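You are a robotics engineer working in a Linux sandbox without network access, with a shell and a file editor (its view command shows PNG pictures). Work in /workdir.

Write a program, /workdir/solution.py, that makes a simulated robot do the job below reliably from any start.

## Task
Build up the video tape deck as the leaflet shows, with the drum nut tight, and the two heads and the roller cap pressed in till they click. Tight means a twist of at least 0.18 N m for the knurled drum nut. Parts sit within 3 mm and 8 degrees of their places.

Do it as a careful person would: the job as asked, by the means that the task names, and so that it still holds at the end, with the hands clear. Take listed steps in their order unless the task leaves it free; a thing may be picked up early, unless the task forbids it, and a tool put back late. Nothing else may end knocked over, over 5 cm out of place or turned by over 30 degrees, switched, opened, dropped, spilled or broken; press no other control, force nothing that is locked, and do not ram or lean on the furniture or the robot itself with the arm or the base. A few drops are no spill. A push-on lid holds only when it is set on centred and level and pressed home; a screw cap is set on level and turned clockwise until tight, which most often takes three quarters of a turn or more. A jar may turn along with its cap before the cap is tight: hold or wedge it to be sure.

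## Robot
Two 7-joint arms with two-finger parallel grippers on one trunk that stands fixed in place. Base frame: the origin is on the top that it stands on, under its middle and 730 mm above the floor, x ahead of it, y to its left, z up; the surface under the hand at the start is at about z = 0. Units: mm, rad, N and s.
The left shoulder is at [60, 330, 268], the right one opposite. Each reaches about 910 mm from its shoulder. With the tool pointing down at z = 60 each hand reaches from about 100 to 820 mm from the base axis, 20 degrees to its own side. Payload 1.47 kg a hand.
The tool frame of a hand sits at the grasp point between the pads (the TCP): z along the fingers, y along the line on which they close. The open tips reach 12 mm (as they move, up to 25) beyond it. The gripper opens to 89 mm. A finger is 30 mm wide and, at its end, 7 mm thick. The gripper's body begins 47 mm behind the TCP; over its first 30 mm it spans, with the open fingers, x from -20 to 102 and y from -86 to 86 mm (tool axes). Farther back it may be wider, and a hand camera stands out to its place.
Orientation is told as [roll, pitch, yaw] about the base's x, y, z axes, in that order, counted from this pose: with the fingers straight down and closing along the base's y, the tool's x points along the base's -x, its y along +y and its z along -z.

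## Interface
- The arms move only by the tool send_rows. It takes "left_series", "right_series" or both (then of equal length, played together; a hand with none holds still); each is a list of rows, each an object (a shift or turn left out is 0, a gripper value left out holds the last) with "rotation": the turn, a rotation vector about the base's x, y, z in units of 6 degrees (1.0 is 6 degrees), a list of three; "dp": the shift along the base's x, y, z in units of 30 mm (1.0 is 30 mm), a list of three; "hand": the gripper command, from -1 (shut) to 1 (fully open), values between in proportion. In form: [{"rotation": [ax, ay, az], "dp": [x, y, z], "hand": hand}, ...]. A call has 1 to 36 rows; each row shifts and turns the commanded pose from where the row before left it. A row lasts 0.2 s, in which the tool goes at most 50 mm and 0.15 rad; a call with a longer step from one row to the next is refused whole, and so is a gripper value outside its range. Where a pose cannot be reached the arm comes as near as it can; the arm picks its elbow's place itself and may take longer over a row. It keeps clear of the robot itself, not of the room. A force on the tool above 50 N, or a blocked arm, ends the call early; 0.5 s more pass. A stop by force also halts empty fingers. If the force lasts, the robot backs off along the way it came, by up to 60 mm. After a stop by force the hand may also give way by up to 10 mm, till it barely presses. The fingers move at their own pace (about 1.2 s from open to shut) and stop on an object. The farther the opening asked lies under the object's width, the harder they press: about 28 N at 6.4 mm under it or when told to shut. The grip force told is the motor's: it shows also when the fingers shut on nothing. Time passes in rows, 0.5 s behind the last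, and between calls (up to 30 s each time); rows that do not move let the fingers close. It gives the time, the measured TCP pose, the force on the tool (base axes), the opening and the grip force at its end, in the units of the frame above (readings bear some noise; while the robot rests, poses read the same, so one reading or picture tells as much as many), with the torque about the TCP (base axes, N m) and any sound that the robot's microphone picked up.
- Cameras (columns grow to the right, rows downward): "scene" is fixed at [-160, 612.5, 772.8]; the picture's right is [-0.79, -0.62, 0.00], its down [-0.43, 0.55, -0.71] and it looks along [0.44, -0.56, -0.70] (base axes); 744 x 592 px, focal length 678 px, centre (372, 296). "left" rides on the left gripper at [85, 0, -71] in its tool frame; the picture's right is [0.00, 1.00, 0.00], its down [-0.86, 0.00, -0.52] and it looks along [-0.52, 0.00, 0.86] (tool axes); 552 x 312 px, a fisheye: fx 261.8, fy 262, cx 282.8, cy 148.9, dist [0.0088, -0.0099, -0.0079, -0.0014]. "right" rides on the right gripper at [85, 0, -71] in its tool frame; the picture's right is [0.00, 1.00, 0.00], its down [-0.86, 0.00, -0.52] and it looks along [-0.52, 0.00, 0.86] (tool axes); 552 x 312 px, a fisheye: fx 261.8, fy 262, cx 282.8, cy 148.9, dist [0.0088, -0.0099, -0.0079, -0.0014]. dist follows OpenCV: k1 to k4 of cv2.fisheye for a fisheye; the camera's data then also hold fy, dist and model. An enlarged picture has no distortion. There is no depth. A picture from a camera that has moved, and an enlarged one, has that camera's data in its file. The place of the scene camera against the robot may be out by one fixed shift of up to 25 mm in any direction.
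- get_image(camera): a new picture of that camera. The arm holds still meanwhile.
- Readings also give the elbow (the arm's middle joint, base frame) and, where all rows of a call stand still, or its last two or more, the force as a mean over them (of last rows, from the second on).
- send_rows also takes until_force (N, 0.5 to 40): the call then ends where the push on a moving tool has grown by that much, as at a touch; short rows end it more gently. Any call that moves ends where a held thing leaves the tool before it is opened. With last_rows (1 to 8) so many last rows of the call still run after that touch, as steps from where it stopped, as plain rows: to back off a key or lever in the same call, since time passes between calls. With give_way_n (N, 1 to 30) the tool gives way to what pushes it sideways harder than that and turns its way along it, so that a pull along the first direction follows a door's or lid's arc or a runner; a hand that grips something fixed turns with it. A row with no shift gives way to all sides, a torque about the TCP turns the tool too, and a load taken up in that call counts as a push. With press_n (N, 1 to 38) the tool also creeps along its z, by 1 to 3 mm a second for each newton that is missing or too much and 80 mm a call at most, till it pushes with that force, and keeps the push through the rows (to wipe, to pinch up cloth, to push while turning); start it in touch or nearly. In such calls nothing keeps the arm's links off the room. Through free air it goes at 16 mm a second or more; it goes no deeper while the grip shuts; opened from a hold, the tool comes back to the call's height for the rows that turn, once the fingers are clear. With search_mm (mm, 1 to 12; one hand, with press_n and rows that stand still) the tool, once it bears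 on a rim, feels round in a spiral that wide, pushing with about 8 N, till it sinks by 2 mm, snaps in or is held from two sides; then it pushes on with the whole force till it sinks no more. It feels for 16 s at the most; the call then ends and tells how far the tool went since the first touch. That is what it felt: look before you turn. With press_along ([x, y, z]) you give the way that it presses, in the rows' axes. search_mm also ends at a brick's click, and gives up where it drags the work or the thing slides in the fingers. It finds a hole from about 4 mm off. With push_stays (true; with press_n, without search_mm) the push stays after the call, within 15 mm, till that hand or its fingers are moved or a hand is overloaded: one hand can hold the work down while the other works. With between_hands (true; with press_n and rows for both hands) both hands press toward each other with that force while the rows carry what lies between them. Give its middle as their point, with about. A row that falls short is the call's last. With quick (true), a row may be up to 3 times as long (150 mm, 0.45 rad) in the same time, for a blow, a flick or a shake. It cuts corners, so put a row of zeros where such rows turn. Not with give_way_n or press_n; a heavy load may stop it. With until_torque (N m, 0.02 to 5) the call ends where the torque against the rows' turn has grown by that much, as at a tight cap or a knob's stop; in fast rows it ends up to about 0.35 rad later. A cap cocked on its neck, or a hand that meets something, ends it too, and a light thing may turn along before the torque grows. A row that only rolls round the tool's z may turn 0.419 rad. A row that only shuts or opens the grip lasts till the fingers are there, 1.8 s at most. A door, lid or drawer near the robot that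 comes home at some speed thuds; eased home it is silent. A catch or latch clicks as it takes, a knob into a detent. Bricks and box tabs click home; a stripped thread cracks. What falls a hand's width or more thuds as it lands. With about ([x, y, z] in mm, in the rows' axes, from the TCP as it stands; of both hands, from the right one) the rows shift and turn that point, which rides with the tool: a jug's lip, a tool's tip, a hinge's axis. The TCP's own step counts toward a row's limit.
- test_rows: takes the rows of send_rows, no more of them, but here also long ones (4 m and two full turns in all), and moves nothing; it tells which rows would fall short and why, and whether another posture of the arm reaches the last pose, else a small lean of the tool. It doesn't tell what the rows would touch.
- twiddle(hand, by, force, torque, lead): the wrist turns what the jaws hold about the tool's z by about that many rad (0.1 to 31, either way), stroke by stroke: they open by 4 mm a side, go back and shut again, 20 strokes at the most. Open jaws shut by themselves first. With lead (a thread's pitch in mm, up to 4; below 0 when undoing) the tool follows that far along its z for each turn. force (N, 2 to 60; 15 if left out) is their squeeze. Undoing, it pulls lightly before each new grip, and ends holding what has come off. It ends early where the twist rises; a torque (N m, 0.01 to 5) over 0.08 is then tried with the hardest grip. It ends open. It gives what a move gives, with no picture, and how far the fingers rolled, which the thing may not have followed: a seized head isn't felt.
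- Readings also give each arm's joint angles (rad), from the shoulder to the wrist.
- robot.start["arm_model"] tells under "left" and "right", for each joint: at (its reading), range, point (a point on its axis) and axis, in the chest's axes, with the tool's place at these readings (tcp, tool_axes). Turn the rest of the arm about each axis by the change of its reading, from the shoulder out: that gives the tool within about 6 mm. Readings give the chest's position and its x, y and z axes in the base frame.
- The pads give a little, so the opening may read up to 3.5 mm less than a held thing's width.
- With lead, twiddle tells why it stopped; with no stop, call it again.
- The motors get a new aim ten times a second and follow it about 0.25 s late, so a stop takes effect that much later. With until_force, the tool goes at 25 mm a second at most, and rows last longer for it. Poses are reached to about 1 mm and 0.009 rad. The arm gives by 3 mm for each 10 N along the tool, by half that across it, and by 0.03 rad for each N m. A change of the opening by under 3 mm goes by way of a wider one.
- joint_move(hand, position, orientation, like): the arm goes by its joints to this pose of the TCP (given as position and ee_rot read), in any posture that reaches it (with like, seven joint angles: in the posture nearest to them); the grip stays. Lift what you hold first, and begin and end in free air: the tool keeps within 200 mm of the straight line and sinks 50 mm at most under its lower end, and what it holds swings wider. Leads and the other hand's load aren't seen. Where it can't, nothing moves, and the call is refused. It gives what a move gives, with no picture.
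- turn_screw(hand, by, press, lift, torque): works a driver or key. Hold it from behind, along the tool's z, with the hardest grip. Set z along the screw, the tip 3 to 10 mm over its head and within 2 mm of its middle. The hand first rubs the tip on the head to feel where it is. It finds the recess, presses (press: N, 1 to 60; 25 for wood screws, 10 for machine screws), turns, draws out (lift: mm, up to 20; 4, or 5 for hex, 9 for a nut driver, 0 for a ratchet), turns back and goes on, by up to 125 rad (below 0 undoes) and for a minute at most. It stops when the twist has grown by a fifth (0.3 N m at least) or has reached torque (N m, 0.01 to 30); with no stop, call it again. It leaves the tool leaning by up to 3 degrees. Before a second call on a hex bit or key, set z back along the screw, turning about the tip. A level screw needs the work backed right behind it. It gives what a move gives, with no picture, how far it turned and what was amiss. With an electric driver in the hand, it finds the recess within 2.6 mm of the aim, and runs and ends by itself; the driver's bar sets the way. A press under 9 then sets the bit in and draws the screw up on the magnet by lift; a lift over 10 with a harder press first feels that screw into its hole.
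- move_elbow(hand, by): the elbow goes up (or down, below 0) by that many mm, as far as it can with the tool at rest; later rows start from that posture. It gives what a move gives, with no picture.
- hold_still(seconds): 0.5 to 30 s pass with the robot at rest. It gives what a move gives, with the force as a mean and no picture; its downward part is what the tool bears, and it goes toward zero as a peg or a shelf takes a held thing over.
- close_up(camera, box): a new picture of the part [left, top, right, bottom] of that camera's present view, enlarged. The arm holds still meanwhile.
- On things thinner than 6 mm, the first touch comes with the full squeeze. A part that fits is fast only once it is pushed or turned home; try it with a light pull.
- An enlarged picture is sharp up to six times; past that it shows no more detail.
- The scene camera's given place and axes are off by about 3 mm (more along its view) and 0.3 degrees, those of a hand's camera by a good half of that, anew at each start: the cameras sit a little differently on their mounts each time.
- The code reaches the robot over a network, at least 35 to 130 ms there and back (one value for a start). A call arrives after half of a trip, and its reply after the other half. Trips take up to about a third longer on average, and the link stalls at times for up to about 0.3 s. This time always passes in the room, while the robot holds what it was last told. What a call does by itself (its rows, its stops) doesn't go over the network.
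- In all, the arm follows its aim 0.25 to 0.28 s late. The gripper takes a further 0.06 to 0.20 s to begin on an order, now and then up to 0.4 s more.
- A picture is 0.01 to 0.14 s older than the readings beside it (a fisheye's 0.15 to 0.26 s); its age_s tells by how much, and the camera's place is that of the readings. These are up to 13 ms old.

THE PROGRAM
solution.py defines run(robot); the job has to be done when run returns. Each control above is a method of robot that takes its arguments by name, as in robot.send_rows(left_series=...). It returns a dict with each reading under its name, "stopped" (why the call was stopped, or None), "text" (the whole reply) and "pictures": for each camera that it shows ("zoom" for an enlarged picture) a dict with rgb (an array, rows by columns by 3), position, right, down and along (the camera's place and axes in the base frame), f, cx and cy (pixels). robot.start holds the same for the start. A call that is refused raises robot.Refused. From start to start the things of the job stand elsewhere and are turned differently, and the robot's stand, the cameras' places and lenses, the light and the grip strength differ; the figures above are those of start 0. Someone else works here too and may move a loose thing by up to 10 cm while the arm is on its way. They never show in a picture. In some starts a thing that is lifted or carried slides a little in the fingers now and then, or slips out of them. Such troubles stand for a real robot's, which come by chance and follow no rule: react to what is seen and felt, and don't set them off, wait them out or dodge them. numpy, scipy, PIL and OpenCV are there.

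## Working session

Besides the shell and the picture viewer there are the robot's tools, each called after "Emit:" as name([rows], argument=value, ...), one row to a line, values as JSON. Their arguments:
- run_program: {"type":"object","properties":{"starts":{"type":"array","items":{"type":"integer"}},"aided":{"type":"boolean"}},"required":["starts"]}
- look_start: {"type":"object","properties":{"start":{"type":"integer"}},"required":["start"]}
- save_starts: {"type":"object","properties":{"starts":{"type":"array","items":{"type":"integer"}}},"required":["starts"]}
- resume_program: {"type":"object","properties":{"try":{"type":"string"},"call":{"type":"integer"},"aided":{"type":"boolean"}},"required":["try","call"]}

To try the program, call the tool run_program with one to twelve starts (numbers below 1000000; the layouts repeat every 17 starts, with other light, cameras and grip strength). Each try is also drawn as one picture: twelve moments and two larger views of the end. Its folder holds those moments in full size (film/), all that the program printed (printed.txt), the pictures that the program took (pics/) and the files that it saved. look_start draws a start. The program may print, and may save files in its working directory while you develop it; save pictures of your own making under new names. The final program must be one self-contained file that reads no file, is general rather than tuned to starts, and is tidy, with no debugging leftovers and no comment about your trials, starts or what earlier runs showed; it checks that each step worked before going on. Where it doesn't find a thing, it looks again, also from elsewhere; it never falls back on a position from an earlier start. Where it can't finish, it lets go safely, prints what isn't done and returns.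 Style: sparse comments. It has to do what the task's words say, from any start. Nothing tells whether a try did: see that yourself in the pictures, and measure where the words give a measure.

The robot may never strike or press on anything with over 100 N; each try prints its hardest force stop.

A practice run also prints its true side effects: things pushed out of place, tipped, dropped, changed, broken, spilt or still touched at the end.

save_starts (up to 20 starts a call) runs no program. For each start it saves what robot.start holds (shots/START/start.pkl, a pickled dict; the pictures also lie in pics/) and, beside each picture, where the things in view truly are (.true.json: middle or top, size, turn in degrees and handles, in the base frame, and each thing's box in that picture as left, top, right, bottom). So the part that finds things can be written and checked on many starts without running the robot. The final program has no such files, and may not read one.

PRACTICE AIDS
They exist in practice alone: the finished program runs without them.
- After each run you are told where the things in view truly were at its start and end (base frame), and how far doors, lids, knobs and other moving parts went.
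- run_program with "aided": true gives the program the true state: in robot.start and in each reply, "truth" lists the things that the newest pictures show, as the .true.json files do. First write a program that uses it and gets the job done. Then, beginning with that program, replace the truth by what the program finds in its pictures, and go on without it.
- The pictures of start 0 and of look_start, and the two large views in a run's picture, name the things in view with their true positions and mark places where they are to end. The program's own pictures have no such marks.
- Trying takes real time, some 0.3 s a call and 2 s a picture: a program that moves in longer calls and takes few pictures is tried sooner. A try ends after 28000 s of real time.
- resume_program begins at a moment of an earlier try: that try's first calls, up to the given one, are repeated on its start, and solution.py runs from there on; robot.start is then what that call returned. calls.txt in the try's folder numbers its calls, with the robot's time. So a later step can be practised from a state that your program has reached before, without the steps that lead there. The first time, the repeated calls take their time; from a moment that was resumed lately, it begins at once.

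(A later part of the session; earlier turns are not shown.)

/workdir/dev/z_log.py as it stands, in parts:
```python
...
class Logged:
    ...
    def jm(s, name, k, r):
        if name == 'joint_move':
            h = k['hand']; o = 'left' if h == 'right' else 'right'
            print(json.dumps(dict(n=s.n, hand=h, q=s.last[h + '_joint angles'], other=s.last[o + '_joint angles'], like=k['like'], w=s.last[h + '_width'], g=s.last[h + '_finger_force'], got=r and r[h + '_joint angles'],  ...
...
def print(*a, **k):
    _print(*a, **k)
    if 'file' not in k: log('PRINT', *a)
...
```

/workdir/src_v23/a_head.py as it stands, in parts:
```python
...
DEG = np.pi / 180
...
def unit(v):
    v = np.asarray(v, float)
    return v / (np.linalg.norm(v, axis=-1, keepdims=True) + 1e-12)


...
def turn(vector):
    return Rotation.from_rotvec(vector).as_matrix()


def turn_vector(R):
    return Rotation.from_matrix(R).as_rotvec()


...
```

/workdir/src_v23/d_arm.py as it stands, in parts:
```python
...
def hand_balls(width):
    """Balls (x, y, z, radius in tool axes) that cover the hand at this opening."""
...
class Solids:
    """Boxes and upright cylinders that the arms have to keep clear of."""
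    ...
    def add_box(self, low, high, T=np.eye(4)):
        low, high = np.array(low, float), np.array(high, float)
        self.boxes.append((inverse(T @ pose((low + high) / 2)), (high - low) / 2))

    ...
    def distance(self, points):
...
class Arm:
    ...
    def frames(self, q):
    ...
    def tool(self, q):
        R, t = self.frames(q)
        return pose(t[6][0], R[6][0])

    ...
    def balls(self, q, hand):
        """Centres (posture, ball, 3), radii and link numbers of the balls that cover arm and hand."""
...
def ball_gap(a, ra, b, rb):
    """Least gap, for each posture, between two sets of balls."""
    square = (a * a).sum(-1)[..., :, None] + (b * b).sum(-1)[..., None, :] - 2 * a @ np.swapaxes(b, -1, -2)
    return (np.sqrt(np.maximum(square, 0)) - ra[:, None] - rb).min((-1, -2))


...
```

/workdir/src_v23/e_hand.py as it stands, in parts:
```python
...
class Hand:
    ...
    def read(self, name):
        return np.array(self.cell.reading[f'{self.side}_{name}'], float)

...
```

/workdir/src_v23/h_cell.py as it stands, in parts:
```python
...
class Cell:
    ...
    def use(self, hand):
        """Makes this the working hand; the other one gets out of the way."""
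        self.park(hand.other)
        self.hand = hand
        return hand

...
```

View /workdir/runs/030_start135/film.png

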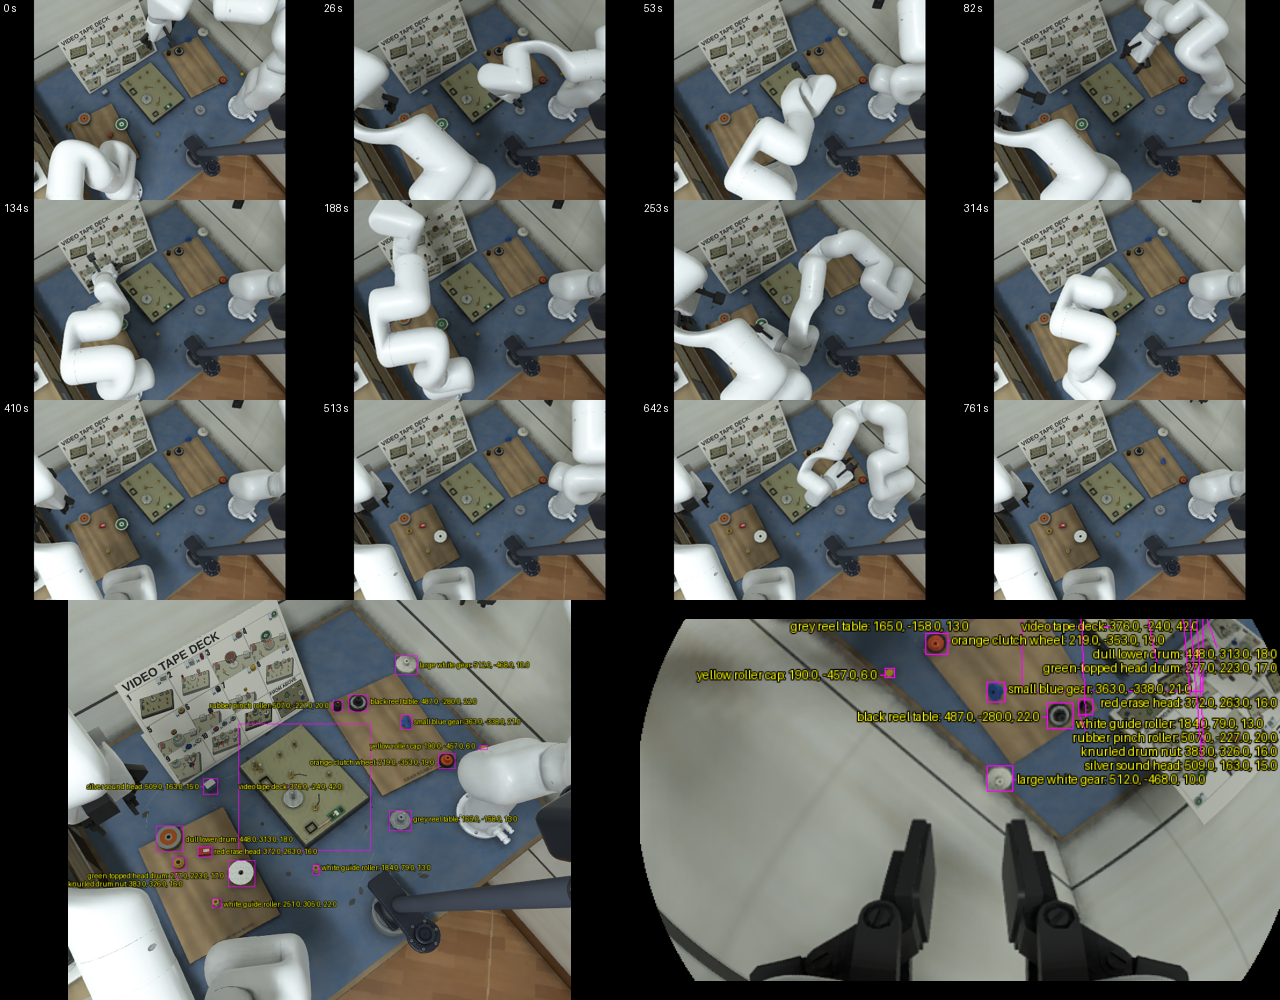

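```bash
cd /workdir; cat > tools/t_jm.py <<'EOF'
exec(open('/workdir/tools/lib.py').read())
rows=[]
for f in sorted(glob.glob(W+'runs/*/jm.txt')):
    for l in open(f):
        try: d=json.loads(l)
        except: continue
        d['run']=f.split('/')[-2]; rows.append(d)
print(len(rows), 'refused', sum(d['got'] is None for d in rows))
ok=[d for d in rows if d['got']]
dev=np.array([abs(np.array(d['got'])-d['like']).max() for d in ok])
print(np.percentile(dev,[50,90,99,99.5,99.9]))
for d,e in zip(ok,dev):
    if e>float(sys.argv[1]):
        A=ARMS[d['hand']]; q,l,g=(np.array(d[k]) for k in ('q','like','got'))
        T=A.tool(l); G=A.tool(g)
        print(d['run'],d['n'],d['hand'][0],'%.2f'%e,'q',q,'like',l,'got',g,'tcp',T[:3,3].round(),'tilt %.0f'%(np.arccos(-T[2,2])/DEG),'miss %.0f'%np.linalg.norm(T[:3,3]-G[:3,3]),'g',d['g'],'dt %.1f'%d['dt'])
EOF
python3 tools/t_jm.py 0.25 | sed 's/  */ /g' | cut -c1-260; grep -l "leant" runs/*/log.txt
```

```text
12054 refused 516
[0.02 0.08 0.19 0.39 2.34]
015_start34 765 r 0.40 q [-1.7 -1.25 1.16 1.51 -2.66 -0.81 -1.03] like [-1.63 -1.07 1.5 1.38 -1.36 0.29 0.2 ] got [-1.68 -0.76 1.9 1.38 -1.75 0.58 0.21] tcp [709. 39. 537.] tilt 111 miss 1 g 0.1 dt 3.0
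015_start35 57 r 0.29 q [-1.34 0.33 2.02 2.15 -1.47 0.03 -0.74] like [-0.62 1.12 2.26 1.76 -0.94 1.35 -1.72] got [-0.83 0.9 2.18 1.79 -0.65 1.16 -1.89] tcp [398. 48. 495.] tilt 41 miss 1 g 0.0 dt 2.1
015_start35 75 l 0.30 q [ 0.7 0.49 0.74 2.18 -1.51 2.59 -2.27] like [ 1.29 -0.04 -0.77 1.72 -1.79 0.72 0.38] got [ 0.98 -0.03 -0.48 1.72 -1.77 0.7 0.38] tcp [664. 118. 588.] tilt 92 miss 1 g 0.1 dt 3.7
015_start35 169 l 1.67 q [ 0.28 0.59 -1.38 1.7 0.83 0.07 0.12] like [ 0.68 1.86 -2.56 1.38 0.29 1.09 0.7 ] got [ 1.05 0.85 -1.25 1.3 -1.38 1.63 1.41] tcp [613. 350. 625.] tilt 125 miss 1 g 0.1 dt 4.1
015_start35 170 l 0.33 q [ 1.05 0.85 -1.25 1.3 -1.38 1.63 1.41] like [ 1.27 1.09 -1.53 1.35 -0.45 2.17 1.51] got [ 1.2 0.83 -1.2 1.33 -0.64 2.3 1.73] tcp [433. 298. 448.] tilt 86 miss 1 g 0.1 dt 1.6
015_start35 321 l 0.28 q [ 0.27 -0.23 -0.27 1.88 -0.93 0.35 2.44] like [ 1.13 0.02 -0.7 2.01 -1.62 -0.55 2.46] got [ 0.85 0.02 -0.42 2.01 -1.62 -0.55 2.46] tcp [476. -76. 394.] tilt 66 miss 1 g 0.1 dt 2.6
015_start35 346 l 2.30 q [ 1.53 0.86 -2.64 1.6 0.51 2.27 2.21] like [ 1.11 0.74 -2.35 1.94 -0.27 -0.4 1.43] got [-0.52 -0.4 -0.05 1.75 -2.19 0.45 2.58] tcp [457. 628. 787.] tilt 116 miss 1 g 0.0 dt 4.7
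015_start35 372 l 2.29 q [ 1.52 0.86 -2.63 1.59 0.5 2.28 2.22] like [ 1.11 0.74 -2.35 1.94 -0.27 -0.4 1.43] got [-0.51 -0.4 -0.05 1.75 -2.19 0.45 2.58] tcp [457. 629. 787.] tilt 116 miss 1 g 0.0 dt 5.8
015_start37 80 l 0.48 q [-0.36 -0.1 0.76 2.29 1.17 -0.41 0.82] like [-0.3 -0.88 0.6 2.19 1.46 -0.65 0.76] got [ 0.18 -0.68 0.43 2.15 1.33 -0.99 0.62] tcp [359. 299. 741.] tilt 116 miss 1 g 0.0 dt 1.4
015_start37 110 r 0.70 q [-0.62 -0.96 0.38 2.61 0.49 1.1 -0.48] like [-0.37 -1.43 0.28 1.86 0.15 1.78 -0.55] got [ 0.33 -1.04 0.49 1.96 -0.28 1.77 0.06] tcp [ 134. -214. 596.] tilt 52 miss 78 g 0.1 dt 24.3
015_start37 113 r 0.59 q [-1.71 -0.67 0.97 1.23 0.57 2.44 0.51] like [-2.11 -1.15 0.12 1.41 0.12 2.31 0.13] got [-1.52 -1.03 0.35 1.41 -0.13 2.31 0.67] tcp [ 137. -327. 615.] tilt 32 miss 1 g 0.0 dt 1.7
015_start37 115 r 1.18 q [-1.41 -0.21 1.33 0.53 0.01 1.78 -0.08] like [-2.16 -1.49 0.2 1.38 -0.08 1.97 -0.6 ] got [-1.18 -0.56 1.39 1.2 -1.2 2.72 0.39] tcp [ 189. -244. 675.] tilt 74 miss 0 g 0.1 dt 2.2
015_start39 80 l 0.31 q [-0.3 0.16 0.99 1.67 1.29 -1.04 1.23] like [ 0.56 -0.03 0.33 1.4 0.59 -0.5 0.25] got [ 0.26 -0.04 0.61 1.41 0.55 -0.49 0.31] tcp [456. -11. 891.] tilt 124 miss 0 g 28.7 dt 2.4
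015_start40 181 l 2.69 q [ 1.52 0.6 -1.57 1.96 -1.42 -0.75 -1.33] like [ 1.52 0.61 -1.17 2.08 -0.21 -0.88 -1. ] got [-0.59 0.39 1.33 1.93 -2.9 0.5 0.85] tcp [603. -70. 395.] tilt 90 miss 2 g 0.1 dt 4.8
015_start40 801 r 0.45 q [ 0.78 0.11 -0.29 1.68 -1.44 0.53 2.63] like [ 0.47 -0.01 0.38 1.64 -0.5 1.52 2.08] got [ 0.92 -0.01 -0.07 1.64 -0.51 1.52 2.09] tcp [459. -54. 403.] tilt 29 miss 1 g 0.0 dt 2.1
015_start41 124 r 1.70 q [ 0.61 -0.56 1.86 2.03 -0.87 -0.35 1.2 ] like [ 0.61 -0.96 1.73 1.37 -1.36 0.4 1.48] got [ 2.31 0.72 1.02 1.46 -2.52 1.33 1.12] tcp [-656. -72. 481.] tilt 104 miss 1 g 0.1 dt 2.7
015_start41 163 l 0.26 q [-0.47 -0.92 0.88 2.52 -1.09 0.42 1.25] like [-0.35 -1.19 0.64 2.58 -0.54 1.15 1.32] got [-0.09 -1.04 0.53 2.56 -0.76 1.31 1.5 ] tcp [338. 359. 441.] tilt 69 miss 1 g 0.2 dt 1.8
015_start41 206 l 2.41 q [ 1.23 0.23 2.63 1.64 -0.53 1.73 -2.72] like [ 0.01 1.25 2.85 1.55 0.78 2.29 -2.85] got [-0.33 -0.6 0.45 1.52 -0.89 2.44 -0.9 ] tcp [155. 405. 642.] tilt 51 miss 1 g 0.0 dt 5.0
015_start41 373 l 2.24 q [ 0.26 1.19 2.6 2.45 -0.33 1.1 -2.37] like [ 0.35 1.86 2.85 2.23 -0.63 0.72 -1.94] got [-0.73 0.61 2.12 1.73 -1.69 -1.52 -0.2 ] tcp [ 54. 117. 734.] tilt 113 miss 2 g 0.2 dt 3.9
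015_start41 408 r 0.68 q [-1.72 -0.93 0.44 1.77 0.07 2.15 2.48] like [-2.35 -1.2 -0.15 1.93 -0.45 1.65 2.21] got [-3.04 -1.1 -0.17 1.96 0.04 1.53 1.72] tcp [-138. -297. 599.] tilt 44 miss 1 g 0.0 dt 2.3
015_start41 450 r 1.10 q [-1.02 -0.84 -0.99 1.32 -0.3 2.48 -1.33] like [-0.56 -1.45 -0.44 1.41 -0.41 2.45 0.46] got [-1.43 -0.67 -1.07 1.46 0.08 2.26 -0.64] tcp [-197. -399. 498.] tilt 38 miss 1 g 0.0 dt 1.5
015_start41 452 r 0.47 q [-1.36 -0.65 -0.96 1.47 0.18 2.55 -0.6 ] like [-1. -1.22 -0.55 1.71 0.23 2.24 0.26] got [-1.46 -0.93 -0.65 1.67 0.36 2.38 -0.21] tcp [ -27. -378. 552.] tilt 44 miss 1 g 0.0 dt 1.2
015_start41 509 r 0.44 q [-0.88 -0.63 0.36 1.65 0.24 2.08 1.1 ] like [-1.73 -0.99 0.61 1.61 -0.28 1.76 0.72] got [-1.29 -0.73 0.66 1.57 -0.61 1.93 1.02] tcp [ 219. -474. 649.] tilt 58 miss 1 g 0.1 dt 2.4
015_start41 517 r 0.34 q [-2.77 -1.18 -0.21 2.44 -0.61 1.67 -1.13] like [-2.15 -1.44 -0.22 1.74 -0.53 2.21 -1.34] got [-2.49 -1.35 -0.37 1.77 -0.38 2.06 -1.62] tcp [ -44. -159. 531.] tilt 32 miss 1 g 0.1 dt 1.5
015_start41 552 l 0.26 q [-0.42 -0.92 0.91 2.5 -1.07 0.44 1.31] like [-0.33 -1.19 0.65 2.57 -0.54 1.16 1.35] got [-0.08 -1.03 0.55 2.55 -0.75 1.31 1.53] tcp [338. 348. 442.] tilt 70 miss 1 g 0.0 dt 1.8
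015_start41 749 l 2.40 q [ 0.67 0.63 2.57 1.84 0.12 1.48 -2.29] like [ 0.67 1.57 2.85 2.13 0.3 1.65 -2.75] got [ 0.4 -0.83 0.53 1.86 -0.87 2.92 -0.51] tcp [ 7. 353. 581.] tilt 63 miss 1 g 0.0 dt 4.8
015_start41 839 r 0.44 q [-0.88 -0.63 0.36 1.65 0.24 2.08 1.1 ] like [-1.73 -0.99 0.61 1.6 -0.29 1.76 0.73] got [-1.29 -0.73 0.66 1.57 -0.62 1.93 1.02] tcp [ 221. -475. 649.] tilt 58 miss 1 g 0.0 dt 2.3
015_start41 848 r 0.40 q [-2.36 -0.96 -0.39 2.23 0.05 1.63 -0.7 ] like [-2.27 -1.31 0.25 1.75 0.21 1.56 -0.62] got [-2.15 -0.99 -0.14 2.08 -0.08 1.63 -0.52] tcp [ 149. -472. 682.] tilt 63 miss 317 g 0.1 dt 1.3
015_start41 849 r 0.76 q [-2.15 -0.99 -0.14 2.08 -0.08 1.63 -0.52] like [-2.52 -1.37 0.17 1.46 -0.11 2.01 -0.47] got [-1.76 -1.02 0.68 1.38 -0.67 2.31 0.18] tcp [ 142. -316. 666.] tilt 61 miss 1 g 0.0 dt 3.0
015_start41 922 l 2.40 q [ 0.67 0.63 2.56 1.84 0.12 1.48 -2.29] like [ 0.67 1.57 2.85 2.13 0.3 1.65 -2.75] got [ 0.41 -0.82 0.53 1.86 -0.86 2.93 -0.5 ] tcp [ 7. 353. 581.] tilt 63 miss 0 g 0.0 dt 3.8
015_start41 953 r 0.69 q [-1.71 -0.93 0.44 1.77 0.07 2.14 2.48] like [-2.35 -1.2 -0.15 1.94 -0.44 1.65 2.21] got [-3.04 -1.09 -0.17 1.96 0.05 1.53 1.72] tcp [-139. -297. 599.] tilt 44 miss 1 g 0.0 dt 2.3
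015_start41 1033 r 0.78 q [-2.39 -0.93 -0.55 2. 0.1 1.59 -1.96] like [-2.17 -1.35 0.19 1.79 0.52 2.02 -1.82] got [-1.4 -1.13 0.39 1.84 0.07 1.8 -1.22] tcp [ 226. -417. 566.] tilt 37 miss 1 g 0.1 dt 2.7
015_start41 1109 l 2.41 q [ 1.23 0.23 2.64 1.64 -0.54 1.73 -2.71] like [ 0.01 1.25 2.85 1.55 0.78 2.29 -2.85] got [-0.33 -0.6 0.45 1.52 -0.89 2.44 -0.9 ] tcp [155. 405. 643.] tilt 51 miss 1 g 0.0 dt 4.5
015_start41 1283 l 2.39 q [ 0.68 0.63 2.56 1.83 0.12 1.49 -2.29] like [ 0.67 1.58 2.85 2.13 0.3 1.65 -2.75] got [ 0.4 -0.82 0.53 1.85 -0.87 2.92 -0.51] tcp [ 8. 353. 582.] tilt 63 miss 1 g 0.1 dt 3.9
015_start41 1373 r 0.43 q [-0.89 -0.63 0.37 1.65 0.24 2.08 1.11] like [-1.74 -0.99 0.62 1.61 -0.28 1.76 0.73] got [-1.3 -0.73 0.67 1.56 -0.62 1.94 1.03] tcp [ 222. -475. 649.] tilt 58 miss 1 g 0.1 dt 2.2
015_start41 1381 r 0.34 q [-2.77 -1.18 -0.2 2.44 -0.61 1.67 -1.13] like [-2.15 -1.44 -0.21 1.74 -0.52 2.21 -1.33] got [-2.48 -1.35 -0.37 1.77 -0.38 2.06 -1.61] tcp [ -44. -161. 532.] tilt 33 miss 1 g 0.0 dt 1.7
015_start41 1459 l 2.41 q [ 1.23 0.23 2.64 1.64 -0.54 1.73 -2.71] like [ 0.01 1.25 2.85 1.55 0.78 2.29 -2.85] got [-0.33 -0.6 0.45 1.52 -0.89 2.44 -0.9 ] tcp [155. 405. 642.] tilt 51 miss 1 g 0.1 dt 5.1
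015_start41 1627 l 3.31 q [ 1.24 0.23 2.63 1.64 -0.54 1.73 -2.71] like [ 0.01 1.25 2.85 1.55 0.78 2.29 -2.85] got [ 0.65 -0.93 1.02 1.26 0.57 2.73 0.45] tcp [156. 405. 643.] tilt 51 miss 456 g 0.0 dt 5.1
015_start41 1655 r 0.71 q [-1.69 -0.92 0.42 1.77 0.07 2.15 2.49] like [-2.33 -1.19 -0.17 1.93 -0.45 1.66 2.21] got [-3.04 -1.09 -0.17 1.96 0.04 1.52 1.72] tcp [-144. -297. 596.] tilt 43 miss 1 g 0.0 dt 3.1
015_start41 1829 l 2.49 q [-0.19 0.69 1.92 1.51 0.24 2.11 -2.04] like [ 0.2 1.52 2.85 1.87 0.23 2.43 -2.13] got [-0.48 -0.97 0.49 1.91 -0.18 2.3 0.34] tcp [149. 301. 487.] tilt 32 miss 1 g 0.0 dt 3.5
015_start41 1839 l 4.79 q [ 0.49 0.51 2.39 2.64 -0.18 1.55 -2.81] like [-0.17 1.19 2.85 1.93 -0.49 1.95 -2.77] got [ 0.63 -0.9 0.14 1.9 0.6 2.07 2.02] tcp [ 37. 122. 520.] tilt 24 miss 1 g 0.0 dt 8.6
015_start41 1885 l 0.41 q [ 0.87 0.88 -2.7 1.54 0.45 1.84 0.37] like [ 1.21 1.42 -2.57 2. 0.73 2.01 1.2 ] got [ 1.63 1.16 -2.48 2.05 0.48 1.75 1.52] tcp [351. 397. 423.] tilt 20 miss 1 g 0.1 dt 2.0
015_start41 1986 r 1.05 q [-2.39 -0.94 -0.55 1.99 0.09 1.6 -1.94] like [-2.18 -1.36 0.19 1.79 0.51 2.03 -1.81] got [-1.13 -1.04 0.41 1.84 -0.11 1.82 -1. ] tcp [ 224. -414. 566.] tilt 37 miss 1 g 0.1 dt 2.3
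015_start43 382 l 0.82 q [-2.06 -1.11 1.33 1.74 -2.07 -0.69 2.51] like [-1.72 -0.95 1.1 1.72 -1.57 0.04 2.42] got [-0.9 -0.14 1.04 1.8 -2.06 0.83 2.12] tcp [677. 322. 623.] tilt 108 miss 1 g 0.0 dt 2.4
016_start58 519 l 0.31 q [ 1.26 -0.12 -0.45 2.37 -1.65 0.28 -1.57] like [ 1.88 0.01 -1.4 2.34 -2.17 -1.07 -0.98] got [ 1.57 0.01 -1.09 2.34 -2.17 -1.07 -0.98] tcp [221. 11. 236.] tilt 46 miss 1 g 0.1 dt 2.3
016_start58 662 r 0.26 q [ 0.01 -0.29 -0.28 2.59 2.65 -0.82 1.64] like [-0.44 0.05 0.83 2.17 2.91 -1.34 -0.09] got [-0.19 0.04 0.58 2.17 2.92 -1.34 -0.1 ] tcp [ 287. -298. 226.] tilt 25 miss 1 g 27.8 dt 4.0
016_start66 236 l 1.40 q [ 0.52 -0.27 -0.55 2.59 2.6 -0.85 1.94] like [-0.34 0.25 0.85 2.17 2.65 -1.01 2.39] got [ 0.52 -0.27 -0.55 2.59 2.6 -0.85 1.94] tcp [370. 273. 143.] tilt 15 miss 192 g 1.0 dt 1.1
016_start66 254 l 0.60 q [-1.17 -0.44 0.46 1.82 0.51 1.6 -0.12] like [-1.72 -0.91 0.5 1.59 0.54 2.32 -0.22] got [-1.12 -0.7 0.44 1.64 0.33 2.12 0.18] tcp [300. 350. 520.] tilt 0 miss 1 g 0.1 dt 1.4
018_start66 548 l 0.89 q [ 0.16 -0.04 -0.02 2.09 -1.39 0.24 2.85] like [ 1.01 0.02 -0.93 2.17 -2.2 -0.78 2.59] got [ 0.13 0.01 -0.04 2.18 -2.21 -0.77 2.59] tcp [445. 112. 244.] tilt 41 miss 2 g 0.1 dt 2.3
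018_start66 590 r 0.38 q [ 1.11 0.13 -0.3 1.67 -1.65 -0.07 1.81] like [ 1.78 0.05 -0.82 2.02 -2.87 -1.03 2.48] got [ 1.41 0.04 -0.44 2.02 -2.9 -1.02 2.5 ] tcp [205. -9. 224.] tilt 12 miss 1 g 0.0 dt 2.4
018_start68 798 r 1.07 q [-0.16 0.1 0.83 1.91 -0.44 0.13 1.52] like [ 0.36 0.36 0.81 2.02 -0.66 -0.57 1.19] got [ 1.25 0.3 -0.26 1.93 -0.85 -0.75 1.64] tcp [258. 310. 414.] tilt 83 miss 1 g 0.0 dt 2.4
018_start72 673 r 0.32 q [ 0.69 -0.34 0.47 2.49 -0.6 0.78 1.54] like [ 0.95 0.03 -0.35 2.24 0.22 1.2 -0.43] got [ 0.63 0.03 -0.02 2.24 0.21 1.2 -0.42] tcp [341. -86. 144.] tilt 21 miss 1 g 0.0 dt 4.0
018_start76 654 r 1.50 q [ 1.15 0.71 -1.27 2.03 -1.44 -1.28 -1.38] like [ 1.17 0.63 -1.01 2.13 -0.13 -1.33 -1.07] got [ 2.54 -0.87 -1.82 2.2 -0.23 -1.12 -2.41] tcp [623. -49. 418.] tilt 106 miss 1 g 0.0 dt 2.9
019_start94 547 l 0.28 q [-1.52 -0.73 1.72 1.79 -2.38 -1.3 2.41] like [-1.24 -0.6 1.48 1.74 -1.3 0.15 2.39] got [-1.25 -0.35 1.69 1.72 -1.58 0.38 2.46] tcp [635. -18. 513.] tilt 88 miss 1 g 0.1 dt 2.7
019_start96 697 r 0.41 q [-0.12 -0.24 1.05 2.21 -0.87 1.12 1. ] like [ 0.97 0.04 -0.42 2.26 -1.79 -0.06 0.59] got [ 0.57 0.03 -0.01 2.26 -1.76 -0.04 0.55] tcp [474. 28. 217.] tilt 48 miss 1 g 0.0 dt 2.4
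019_start99 51 r 0.44 q [ 0.28 0.05 0.41 2.1 -1.28 0.31 -1.32] like [-0.08 0.01 0.93 1.87 -0.72 1.43 -2.38] got [ 0.36 0.01 0.49 1.87 -0.71 1.42 -2.38] tcp [477. -87. 330.] tilt 40 miss 1 g 0.0 dt 2.1
019_start99 209 l 0.84 q [-0.6 0.11 1.05 1.89 -0.02 1.43 -0.56] like [ 0.24 0.69 0.81 1.48 -0.34 1.68 0.34] got [-0.58 0.14 1.07 1.87 -0.04 1.44 -0.5 ] tcp [381. -26. 155.] tilt 30 miss 192 g 0.8 dt 1.1
019_start99 1193 r 0.34 q [-0.34 0.17 0.47 2. -2.37 -1.46 0.92] like [-0.66 -0.01 0.68 2.15 -1.41 -0.06 1.65] got [-0.33 -0.01 0.34 2.15 -1.38 -0.06 1.62] tcp [ 651. -232. 324.] tilt 58 miss 1 g 0.0 dt 2.5
020_start106 95 l 0.83 q [-0.71 -0.26 0.55 2.09 1.5 0.86 -0.24] like [-1.91 -0.98 0.48 1.56 0.61 2.41 -0.37] got [-1.08 -0.68 0.43 1.64 0.31 2.12 0.21] tcp [300. 350. 520.] tilt 0 miss 1 g 0.1 dt 2.2
020_start99 51 r 0.46 q [ 0.29 0.05 0.4 2.1 -1.26 0.31 -1.33] like [-0.08 0.01 0.93 1.86 -0.72 1.43 -2.38] got [ 0.37 0.01 0.47 1.87 -0.71 1.42 -2.39] tcp [478. -87. 330.] tilt 40 miss 0 g 0.0 dt 2.1
020_start99 103 l 2.29 q [-1.21 -0.35 1.52 2.27 0.2 1.41 -0.38] like [ 1.79 0.03 -0.97 2.25 -0.62 1.73 2.57] got [-0.13 -0.65 0.44 2.6 0.3 1.19 0.28] tcp [350. 237. 221.] tilt 60 miss 26 g 27.4 dt 3.4
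020_start99 127 l 0.26 q [-1.27 -0.5 1.53 2.23 0.36 1.5 -0.4 ] like [ 1.78 0.05 -0.96 2.24 -0.61 1.73 2.56] got [ 1.52 0.03 -0.69 2.24 -0.62 1.73 2.57] tcp [350. 232. 221.] tilt 60 miss 1 g 27.9 dt 6.0
020_start99 349 r 0.29 q [-0.32 0.11 0.69 1.96 -2.15 -1.02 0.56] like [ 0.25 -0.01 0.02 2.05 -1.19 0.22 0.63] got [-0.04 -0.01 0.31 2.05 -1.18 0.22 0.61] tcp [ 657. -147. 366.] tilt 59 miss 1 g 0.1 dt 2.3
022_start103 815 r 0.28 q [ 0.31 0.18 -0.56 1.84 0.26 1.61 0.41] like [ 0.93 -0.02 -0.5 1.67 -0.21 1.46 0.09] got [ 0.65 -0.01 -0.23 1.67 -0.2 1.46 0.09] tcp [ 516. -178. 367.] tilt 12 miss 1 g 21.8 dt 1.4
022_start106 228 l 0.86 q [ 1.53 0.75 -1.45 2.16 -1.51 -1.03 -1.71] like [ 1.56 0.64 -1.19 2.27 -0.23 -1.12 -1.3 ] got [ 1.65 1.37 -1.72 2.22 -0.24 -1.28 -0.44] tcp [558. -48. 353.] tilt 90 miss 1 g 0.0 dt 2.2
022_start106 229 l 3.16 q [ 1.65 1.37 -1.72 2.22 -0.24 -1.28 -0.44] like [ 1.42 0.89 -0.96 2.22 1.01 -1.3 -0.47] got [-1.11 -0.7 1.63 2.39 -2.15 1.09 2.44] tcp [585. 151. 372.] tilt 116 miss 1 g 0.1 dt 5.0
023_start130 704 r 0.39 q [-0.12 -0.24 1.06 2.21 -0.87 1.12 0.99] like [ 0.97 0.04 -0.42 2.26 -1.79 -0.06 0.59] got [ 0.59 0.04 -0.03 2.26 -1.75 -0.05 0.54] tcp [472. 30. 216.] tilt 48 miss 1 g 0.1 dt 2.4
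023_start133 52 r 0.43 q [ 0.27 0.05 0.42 2.1 -1.26 0.31 -1.33] like [-0.08 0.02 0.93 1.87 -0.72 1.43 -2.38] got [ 0.35 0.01 0.5 1.87 -0.71 1.42 -2.38] tcp [477. -86. 329.] tilt 40 miss 1 g 0.0 dt 2.1
023_start133 684 r 2.96 q [ 1.25 0.84 -1.35 1.92 -1.5 -1.37 -1.29] like [ 1.28 0.76 -1.02 1.93 -0.34 -1.37 -0.92] got [-0.31 0.19 0.98 2.06 2.62 0.83 1.64] tcp [551. 109. 402.] tilt 102 miss 1 g 0.0 dt 5.4
023_start134 631 r 0.44 q [-0.45 -0.27 1.18 2.14 0.24 1.22 1.9 ] like [-0.59 0.14 1.62 2.19 -0.14 1.23 2. ] got [-0.46 -0.27 1.18 2.14 0.24 1.23 1.9 ] tcp [269. -6. 169.] tilt 15 miss 96 g 21.8 dt 0.8
023_start136 204 l 1.45 q [-0.05 -0.32 -0.06 1.98 -0.23 0.46 1.8 ] like [ 0.57 -0.1 -0.32 2.15 -0.52 -0.39 1.47] got [-0.89 -0.15 0.96 2.07 -0.9 -0.49 1.97] tcp [630. 111. 510.] tilt 82 miss 1 g 0.0 dt 1.9
023_start136 793 r 1.04 q [-0.03 0.09 0.71 1.92 -0.4 0.12 1.5 ] like [ 0.37 0.37 0.81 2.02 -0.66 -0.57 1.19] got [ 1.23 0.3 -0.23 1.93 -0.85 -0.74 1.63] tcp [255. 311. 414.] tilt 83 miss 0 g 0.2 dt 2.3
030_start135 277 r 2.05 q [-0.24 0.77 1.58 2.66 -1.21 2.18 -2.55] like [-0.58 0.43 1.26 1.95 -0.6 1.96 -0.17] got [-0.75 0.73 1.76 2.4 -0.92 1.96 -2.22] tcp [ 385. -255. 220.] tilt 50 miss 91 g 27.8 dt 1.8
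030_start135 309 r 2.04 q [-0.46 0.48 1.45 2.28 -0.93 2.13 -2.68] like [-0.5 0.56 1.16 2.02 -0.68 1.85 -0.06] got [-0.94 0.44 1.65 2.2 -0.65 1.78 -2.1 ] tcp [ 384. -255. 150.] tilt 50 miss 50 g 27.9 dt 1.9
030_start135 312 r 0.39 q [-0.52 0.43 1.39 1.83 -0.59 1.99 -2.13] like [-0.6 0.74 1.61 2.73 -0.81 2.12 -2.9 ] got [-0.79 0.63 1.69 2.34 -0.7 1.99 -2.61] tcp [ 216. -334. 147.] tilt 75 miss 109 g 28.1 dt 1.5
030_start210 86 l 1.75 q [-1.7 -0.9 0.51 1.59 0.53 2.31 2.15] like [-0.55 -0.66 0.12 2.15 1.19 1.1 0.45] got [ 1.2 -1.02 -0.49 1.9 1.85 -0.43 -1.07] tcp [490. 323. 568.] tilt 69 miss 155 g 0.1 dt 4.9
runs/015_start37/log.txt
runs/015_start41/log.txt
runs/030_start135/log.txt
runs/030_start210/log.txt
```

```bash
cd /workdir; grep -h "REFUSED" runs/0{16,18,19,20,22,23,30}*/log.txt | sed 's/.*} //' | sed 's/[0-9]\+/N/g' | sort | uniq -c | sort -rn | head; grep -h "REFUSED" runs/023*/log.txt | cut -c1-300 | head -8
```

```text
    330 it found no way there; nothing moved
   REFUSED joint_move {'hand': 'left', 'position': [346.41, -246.38, 136.65]} it found no way there; nothing moved
   REFUSED joint_move {'hand': 'right', 'position': [468.52, 43.35, 290.99]} it found no way there; nothing moved
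   REFUSED joint_move {'hand': 'right', 'position': [468.52, 43.35, 290.99]} it found no way there; nothing moved
   REFUSED joint_move {'hand': 'right', 'position': [497.17, 21.05, 376.43]} it found no way there; nothing moved
   REFUSED joint_move {'hand': 'left', 'position': [360.7, -37.69, 200.1]} it found no way there; nothing moved
   REFUSED joint_move {'hand': 'right', 'position': [223.21, -64.78, 220.96]} it found no way there; nothing moved
   REFUSED joint_move {'hand': 'right', 'position': [440.7, -27.22, 183.92]} it found no way there; nothing moved
   REFUSED joint_move {'hand': 'right', 'position': [493.2, -21.82, 199.39]} it found no way there; nothing moved
```

```bash
cd /workdir; cat > tools/t_jm2.py <<'EOF'
exec(open('/workdir/tools/lib.py').read())
rows=[]
for f in sorted(glob.glob(W+'runs/*/jm.txt')):
    if int(f.split('/')[-2][:3])<16: continue
    for l in open(f):
        try: d=json.loads(l)
        except: continue
        d['run']=f.split('/')[-2]; rows.append(d)
def feats(d):
    A=ARMS[d['hand']]; q,l=np.array(d['q']),np.array(d['like'])
    Q=np.linspace(q,l,25); R,t=A.frames(Q); tcp=t[6]; z=R[6][:,:,2]
    u=unit(tcp[-1]-tcp[0]); share=((tcp-tcp[0])@u).clip(0,np.linalg.norm(tcp[-1]-tcp[0]))
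    astray=np.linalg.norm(tcp-tcp[0]-share[:,None]*u,axis=1).max()
    tilt=np.arccos(-z[:,2].clip(-1,1))/DEG
    rot=np.linalg.norm(turn_vector(R[6][-1]@R[6][0].T))/DEG
    tw=turn_vector(R[6][-1]@R[6][0].T)
    # deviation from the direct turn
    dev=max(min(np.linalg.norm(turn_vector(r@(turn(tw*s)@R[6][0]).T)) for s in np.linspace(0,1,9)) for r in R[6][::3])/DEG
    # change of "down" in the tool
    dn=R[6][:,2,:]; ang=np.arccos((dn@dn[0]).clip(-1,1))/DEG
    return dict(astray=astray,sink=min(tcp[0,2],tcp[-1,2])-tcp[:,2].min(),len=np.linalg.norm(tcp[-1]-tcp[0]),t0=tilt[0],t1=tilt[-1],tmax=tilt.max(),rot=rot,dev=dev,tip=ang.max(),tipend=ang[-1],dq=abs(l-q).max(),nq=np.linalg.norm(l-q))
for d in rows:
    d['f']=feats(d); d['e']=np.nan if d['got'] is None else abs(np.array(d['got'])-d['like']).max()
    d['load']=d['g']>10 and d['w']>3
pickle.dump(rows,open(W+'out/jm.pkl','wb'))
EOF
python3 tools/t_jm2.py; python3 - <<'EOF'
import pickle,numpy as np
np.set_printoptions(precision=1,suppress=True,linewidth=200)
rows=pickle.load(open('/workdir/out/jm.pkl','rb'))
for load in (False,True):
    R=[d for d in rows if d['load']==load]; ref=[d for d in R if d['got'] is None]; ok=[d for d in R if d['got']]
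    print('load',load,len(ok),len(ref))
    for k in rows[0]['f']:
        print(' %7s'%k,'ok',np.percentile([d['f'][k] for d in ok],[5,50,95,99,100]),'ref',np.percentile([d['f'][k] for d in ref],[0,5,25,50,95]) if ref else '')
print()
for d in rows:
    if d['e']>.7: print(d['run'],d['n'],d['hand'][0],d['load'],'%.1f'%d['e'],{k:round(float(v),1) for k,v in d['f'].items()})
EOF
```

```text
load False 7760 7
  astray ok [  2.2  29.4  99.  121.1 132. ] ref [ 13.1  20.4  67.6 108.3 122.6]
    sink ok [ 0.   0.  11.5 26.5 33.2] ref [ 0.   0.   0.   0.  13.7]
     len ok [ 69.6 204.5 450.6 523.9 668.9] ref [ 92.  104.5 158.1 290.2 402.1]
      t0 ok [  0.1  31.3  65.1  82.1 118.8] ref [ 0.1 13.3 48.2 57.8 84.2]
      t1 ok [  0.   31.1  65.2  82.2 118.8] ref [  0.    6.1  25.8  49.1 114.3]
    tmax ok [  1.6  46.5  75.8  86.4 131.6] ref [ 59.   59.4  61.3  67.  114.3]
     rot ok [  0.1  54.8 138.7 168.8 180. ] ref [ 44.   51.8  77.2  94.3 139.5]
     dev ok [  0.2   5.2  89.7 154.2 174. ] ref [ 1.8  3.4  7.4 18.3 31.1]
     tip ok [  0.2  27.4  77.1 101.3 160.6] ref [18.4 19.5 22.7 33.4 98.9]
  tipend ok [  0.1  26.1  74.4  98.4 140.8] ref [18.4 19.5 22.7 33.4 98.9]
      dq ok [0.2 1.  3.3 5.1 5.4] ref [0.5 0.6 1.1 1.4 1.9]
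      nq ok [0.4 1.5 3.9 5.4 7. ] ref [0.7 0.9 1.6 2.  2.7]
load True 1307 323
  astray ok [  2.1  13.4  62.9  99.2 122. ] ref [  2.2   9.4  21.4  36.7 103.3]
    sink ok [ 0.   0.   1.3 18.  28.6] ref [ 0.   0.   0.   0.  25.3]
     len ok [ 58.7 164.9 370.6 469.2 563.5] ref [ 18.9  61.9 117.5 174.1 384.6]
      t0 ok [ 0.1 11.1 58.5 68.8 75.3] ref [ 0.   0.2 15.  36.  58.1]
      t1 ok [ 0.  10.3 59.6 68.1 75. ] ref [ 0.   0.  15.  34.3 63.4]
    tmax ok [ 0.2 15.  61.1 73.8 78.3] ref [ 6.8 13.5 44.1 50.  65.4]
     rot ok [  0.1  34.  117.3 158.1 178.9] ref [  7.9  18.   31.   49.1 124.2]
     dev ok [  0.1   1.6   8.9  21.2 101.3] ref [ 1.1  3.   6.   8.8 28. ]
     tip ok [  0.2   6.7  53.2  85.1 114.3] ref [ 4.5  9.2 17.8 31.8 64.7]
  tipend ok [  0.    5.5  53.2  85.1 114.3] ref [ 0.1  4.2 17.  31.2 63.8]
      dq ok [0.2 0.6 1.7 2.4 3.3] ref [0.4 0.6 0.9 1.1 2.5]
      nq ok [0.3 0.9 2.2 3.  5.1] ref [0.6 0.9 1.3 1.7 3.2]

016_start66 236 l False 1.4 {'astray': 34.7, 'sink': 0.2, 'len': 191.9, 't0': 15.0, 't1': 15.0, 'tmax': 24.0, 'rot': 0.1, 'dev': 9.0, 'tip': 9.0, 'tipend': 0.1, 'dq': 1.4, 'nq': 1.8}
018_start66 548 l False 0.9 {'astray': 51.8, 'sink': 0.0, 'len': 272.7, 't0': 61.2, 't1': 40.9, 'tmax': 61.4, 'rot': 81.9, 'dev': 4.4, 'tip': 22.5, 'tipend': 22.5, 'dq': 1.0, 'nq': 1.8}
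018_start68 798 r False 1.1 {'astray': 40.3, 'sink': 0.0, 'len': 387.1, 't0': 60.0, 't1': 82.8, 'tmax': 82.8, 'rot': 59.5, 'dev': 3.1, 'tip': 25.4, 'tipend': 25.4, 'dq': 0.7, 'nq': 1.0}
018_start76 654 r False 1.5 {'astray': 49.1, 'sink': 0.0, 'len': 226.2, 't0': 48.7, 't1': 105.8, 'tmax': 105.8, 'rot': 81.6, 'dev': 1.3, 'tip': 70.9, 'tipend': 70.9, 'dq': 1.3, 'nq': 1.4}
019_start99 209 l False 0.8 {'astray': 23.8, 'sink': 0.0, 'len': 206.7, 't0': 14.0, 't1': 30.0, 'tmax': 30.0, 'rot': 26.2, 'dev': 3.7, 'tip': 23.3, 'tipend': 23.3, 'dq': 0.9, 'nq': 1.5}
020_start106 95 l False 0.8 {'astray': 81.8, 'sink': 0.0, 'len': 343.3, 't0': 69.8, 't1': 0.0, 'tmax': 69.8, 'rot': 69.9, 'dev': 25.5, 'tip': 69.8, 'tipend': 69.8, 'dq': 1.5, 'nq': 2.3}
020_start99 103 l True 2.3 {'astray': 26.2, 'sink': 0.0, 'len': 72.1, 't0': 30.0, 't1': 60.0, 'tmax': 60.0, 'rot': 138.3, 'dev': 19.3, 'tip': 90.0, 'tipend': 90.0, 'dq': 3.0, 'nq': 5.0}
022_start106 228 l False 0.9 {'astray': 46.2, 'sink': 0.0, 'len': 215.6, 't0': 37.2, 't1': 90.3, 'tmax': 90.3, 'rot': 87.8, 'dev': 1.6, 'tip': 75.6, 'tipend': 75.6, 'dq': 1.3, 'nq': 1.4}
022_start106 229 l False 3.2 {'astray': 39.7, 'sink': 0.0, 'len': 202.9, 't0': 90.3, 't1': 116.4, 'tmax': 118.5, 'rot': 83.7, 'dev': 5.2, 'tip': 79.5, 'tipend': 79.5, 'dq': 1.3, 'nq': 1.6}
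023_start133 684 r False 3.0 {'astray': 37.4, 'sink': 0.0, 'len': 248.0, 't0': 41.5, 't1': 101.7, 'tmax': 101.7, 'rot': 75.6, 'dev': 3.2, 'tip': 70.1, 'tipend': 70.1, 'dq': 1.2, 'nq': 1.3}
023_start136 204 l False 1.5 {'astray': 36.3, 'sink': 0.0, 'len': 295.8, 't0': 59.0, 't1': 82.4, 'tmax': 82.4, 'rot': 59.1, 'dev': 2.3, 'tip': 36.0, 'tipend': 36.0, 'dq': 0.9, 'nq': 1.2}
023_start136 793 r False 1.0 {'astray': 41.3, 'sink': 0.8, 'len': 383.8, 't0': 60.2, 't1': 82.8, 'tmax': 82.8, 'rot': 59.3, 'dev': 3.5, 'tip': 25.1, 'tipend': 25.1, 'dq': 0.7, 'nq': 0.9}
030_start135 277 r True 2.1 {'astray': 16.3, 'sink': 0.0, 'len': 119.4, 't0': 74.6, 't1': 50.0, 'tmax': 74.6, 'rot': 178.9, 'dev': 90.3, 'tip': 114.3, 'tipend': 114.3, 'dq': 2.4, 'nq': 2.6}
030_start135 309 r True 2.0 {'astray': 7.4, 'sink': 0.0, 'len': 76.2, 't0': 72.1, 't1': 50.0, 'tmax': 72.1, 'rot': 158.0, 'dev': 14.5, 'tip': 110.6, 'tipend': 110.6, 'dq': 2.6, 'nq': 2.7}
030_start210 86 l False 1.8 {'astray': 17.6, 'sink': 0.0, 'len': 197.2, 't0': 0.2, 't1': 69.3, 'tmax': 69.3, 'rot': 126.8, 'dev': 13.8, 'tip': 69.2, 'tipend': 69.2, 'dq': 1.7, 'nq': 2.6}
```

```bash
cd /workdir; cat > tools/t_jm3.py <<'EOF'
exec(open('/workdir/tools/lib.py').read())
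rows=pickle.load(open(W+'out/jm.pkl','rb'))
import matplotlib; matplotlib.use('Agg')
EOF
python3 -c "import matplotlib" 2>&1; cat > tools/t_jm3.py <<'EOF'
exec(open('/workdir/tools/lib.py').read())
rows=pickle.load(open(W+'out/jm.pkl','rb'))
def gaps(d,q):
    A=ARMS[d['hand']]; O=ARMS['left' if d['hand']=='right' else 'right']
    c,r,link=A.balls(q,hand_balls(d['w'])); oc,orr,_=O.balls(np.array(d['other']),hand_balls(60))
    g=[ball_gap(c,r,oc[0],orr)]
    for a,b in ((link<2,link>3),(link<4,link==6),(link<1,link==3),(link==4,(link==6)&(r<35))): g.append(ball_gap(c[:,a],r[a],c[:,b],r[b]))
    S=Solids(); S.add_box((-300, -40, 0), (25, 40, 1200)); g.append((S.distance(c[:,link>0])-r[link>0]).min(1))
    return np.array(g).min(1)
U=[d for d in rows if not d['load']]
for d in U: d['G']=gaps(d,np.linspace(d['q'],d['like'],9)[2:])
ok=[d for d in U if d['e']<.3]
print('other, 01-4+, <4-6, 0-3, 4-6, mast'); print(np.percentile([d['G'] for d in ok],[0,.2,1,5],axis=0))
for d in U:
    if d['e']>.55 or d['got'] is None: print(d['run'],d['n'],d['hand'][0],'%.1f'%d['e'],d['G'].round(),np.array(d['like']), ARMS[d['hand']].tool(np.array(d['like']))[:3,3].round())
print()
for d in ok:
    l=d['like']
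    if l[5]<-.3 and abs(l[4])<1.1: print(d['run'],d['n'],d['hand'][0],'%.1f'%d['e'],d['G'].round(),np.array(d['like']),'%.0f'%d['f']['t1'])
EOF
python3 tools/t_jm3.py | sed 's/  */ /g'
```

```text
Traceback (most recent call last):
  File "<string>", line 1, in <module>
    import matplotlib
ModuleNotFoundError: No module named 'matplotlib'
other, 01-4+, <4-6, 0-3, 4-6, mast
[[ 10.57 17.6 17.6 99.5 26.45 7.56]
 [ 31.96 25.74 25.74 114.53 40.55 25.12]
 [ 49.77 35.54 33.79 134.73 45.15 30.94]
 [ 87.88 59.31 52.16 156.45 46.23 39.02]]
016_start66 236 l 1.4 [381. 133. 87. 198. 66. 150.] [-0.34 0.25 0.85 2.17 2.65 -1.01 2.39] [370. 273. 143.]
016_start66 254 l 0.6 [302. 174. 90. 209. 66. 53.] [-1.72 -0.91 0.5 1.59 0.54 2.32 -0.22] [300. 350. 520.]
018_start66 548 l 0.9 [384. 220. 108. 205. 72. 150.] [ 1.01 0.02 -0.93 2.17 -2.2 -0.78 2.59] [445. 112. 244.]
018_start68 798 r 1.1 [ 50. 216. 127. 211. 47. 150.] [ 0.36 0.36 0.81 2.02 -0.66 -0.57 1.19] [258. 310. 414.]
018_start72 429 l nan [383. 123. 107. 203. 50. 150.] [-1.48 0.28 1.9 2.07 2.38 -0.79 1.39] [502. 304. 257.]
018_start76 654 r 1.5 [315. 215. 54. 206. 60. 136.] [ 1.17 0.63 -1.01 2.13 -0.13 -1.33 -1.07] [623. -49. 418.]
019_start99 209 l 0.8 [252. 229. 153. 210. 53. 150.] [ 0.24 0.69 0.81 1.48 -0.34 1.68 0.34] [381. -26. 155.]
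019_start99 1193 r nan [385. 224. 169. 208. 56. 115.] [-0.86 -0.54 0.68 1.99 -0.46 1.22 1.86] [ 463. -462. 475.]
020_start106 95 l 0.8 [292. 167. 80. 209. 69. 53.] [-1.91 -0.98 0.48 1.56 0.61 2.41 -0.37] [300. 350. 520.]
022_start106 228 l 0.9 [274. 198. 76. 207. 53. 68.] [ 1.56 0.64 -1.19 2.27 -0.23 -1.12 -1.3 ] [558. -48. 353.]
022_start106 229 l 3.2 [182. 183. 57. 206. 58. 25.] [ 1.42 0.89 -0.96 2.22 1.01 -1.3 -0.47] [585. 151. 372.]
022_start118 958 r nan [319. 108. 63. 210. 47. 91.] [-0.43 0.08 1.22 2.21 -1.41 2.57 1.7 ] [ 371. -317. 471.]
022_start118 959 r nan [319. 146. 63. 210. 47. 150.] [-0.43 0.08 1.22 2.21 -1.41 2.57 1.7 ] [ 371. -317. 471.]
022_start118 960 r nan [319. 170. 63. 210. 47. 150.] [-0.43 0.08 1.22 2.21 -1.41 2.57 1.7 ] [ 371. -317. 471.]
023_start130 227 l nan [143. 176. 85. 208. 47. 144.] [-0.03 0.61 1.4 1.88 2.16 -1.03 1.15] [361. -38. 200.]
023_start133 684 r 3.0 [259. 243. 50. 206. 60. 106.] [ 1.28 0.76 -1.02 1.93 -0.34 -1.37 -0.92] [551. 109. 402.]
023_start136 204 l 1.5 [378. 219. 140. 205. 51. 150.] [ 0.57 -0.1 -0.32 2.15 -0.52 -0.39 1.47] [630. 111. 510.]
023_start136 793 r 1.0 [ 53. 216. 127. 211. 47. 150.] [ 0.37 0.37 0.81 2.02 -0.66 -0.57 1.19] [255. 311. 414.]
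030_start210 86 l 1.8 [295. 191. 116. 207. 46. 57.] [-0.55 -0.66 0.12 2.15 1.19 1.1 0.45] [490. 323. 568.]
030_start229 192 r nan [204. 142. 100. 203. 77. 79.] [-1.1 -0.68 0.43 1.64 0.31 2.12 2.56] [ 300. -350. 520.]

016_start54 105 l 0.2 [247. 178. 116. 207. 47. 145.] [ 0.73 -0.05 0.23 2.19 0.7 -0.41 0.77] 76
016_start56 49 r 0.0 [292. 121. 81. 132. 61. 150.] [ 0.25 -0.33 0.09 2.6 -0.53 -0.6 -1.07] 80
016_start58 691 r 0.0 [240. 190. 49. 205. 50. 78.] [ 1.44 0.59 -1.15 2.22 -0.01 -1.26 0.09] 107
016_start62 277 l 0.0 [267. 243. 47. 205. 56. 122.] [ 1.23 0.58 -0.92 1.9 -0.2 -1.4 -1.28] 118
016_start62 278 l 0.1 [267. 214. 41. 205. 52. 117.] [ 1.26 0.43 -0.63 1.98 1.04 -1.45 -1.02] 119
018_start54 110 l 0.2 [247. 177. 117. 207. 47. 145.] [ 0.72 -0.05 0.24 2.19 0.7 -0.41 0.78] 76
018_start68 560 l 0.1 [260. 160. 121. 176. 46. 88.] [ 1.64 0.46 -1.14 2.53 -0.15 -0.64 0.99] 60
018_start68 676 r 0.0 [229. 193. 113. 196. 52. 114.] [ 1.39 0.38 -0.73 2.15 -1.05 -0.35 1.82] 49
018_start76 618 r 0.1 [182. 174. 62. 205. 53. 56.] [ 1.46 0.55 -1.03 2.24 -0.04 -1.21 0.13] 101
018_start76 655 r 0.1 [212. 217. 84. 209. 46. 150.] [ 2.81 -1.02 -1.55 1.91 -0.16 -0.83 -2.22] 111
019_start101 74 l 0.0 [272. 111. 90. 160. 63. 136.] [ 1. 0.37 -0.07 2.69 1.08 -0.99 -0.07] 60
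019_start74 698 r 0.1 [270. 146. 62. 176. 53. 100.] [ 1.55 0.34 -1.13 2.53 -0.05 -0.93 0.29] 79
019_start90 48 r 0.0 [292. 120. 81. 131. 61. 150.] [ 0.25 -0.33 0.1 2.6 -0.53 -0.6 -1.07] 80
019_start92 69 l 0.1 [217. 133. 70. 187. 60. 111.] [ 0.87 0.4 -0.24 2.2 -0.46 -1.11 -0.64] 90
019_start92 554 l 0.0 [ 35. 163. 128. 169. 58. 114.] [ 1.12 0.36 -0.03 2.33 -1. -0.56 -0.1 ] 49
019_start92 710 r 0.1 [239. 190. 50. 205. 50. 77.] [ 1.44 0.59 -1.15 2.22 -0.01 -1.26 0.09] 107
022_start103 800 r 0.0 [297. 50. 65. 112. 53. 134.] [ 0.53 0.36 0.23 2.91 1.07 -1.23 0.07] 63
022_start103 804 r 0.0 [392. 64. 74. 121. 49. 150.] [ 0.57 0.19 -0.34 2.79 0.82 -0.87 0.54] 60
022_start106 1017 r 0.0 [261. 238. 60. 205. 59. 142.] [ 1.1 0.61 -0.83 1.97 -0.29 -1.28 -1.12] 104
022_start106 1018 r 0.0 [265. 196. 61. 205. 67. 135.] [ 1.09 0.48 -0.54 2.13 0.92 -1.26 -0.83] 105
023_start136 606 l 0.0 [330. 161. 122. 176. 46. 89.] [ 1.65 0.46 -1.15 2.53 -0.16 -0.63 0.99] 60
023_start136 675 r 0.0 [289. 193. 113. 196. 52. 113.] [ 1.39 0.39 -0.73 2.15 -1.05 -0.35 1.81] 49
023_start139 101 l 0.2 [247. 179. 116. 207. 47. 145.] [ 0.73 -0.05 0.23 2.19 0.7 -0.41 0.78] 76
```

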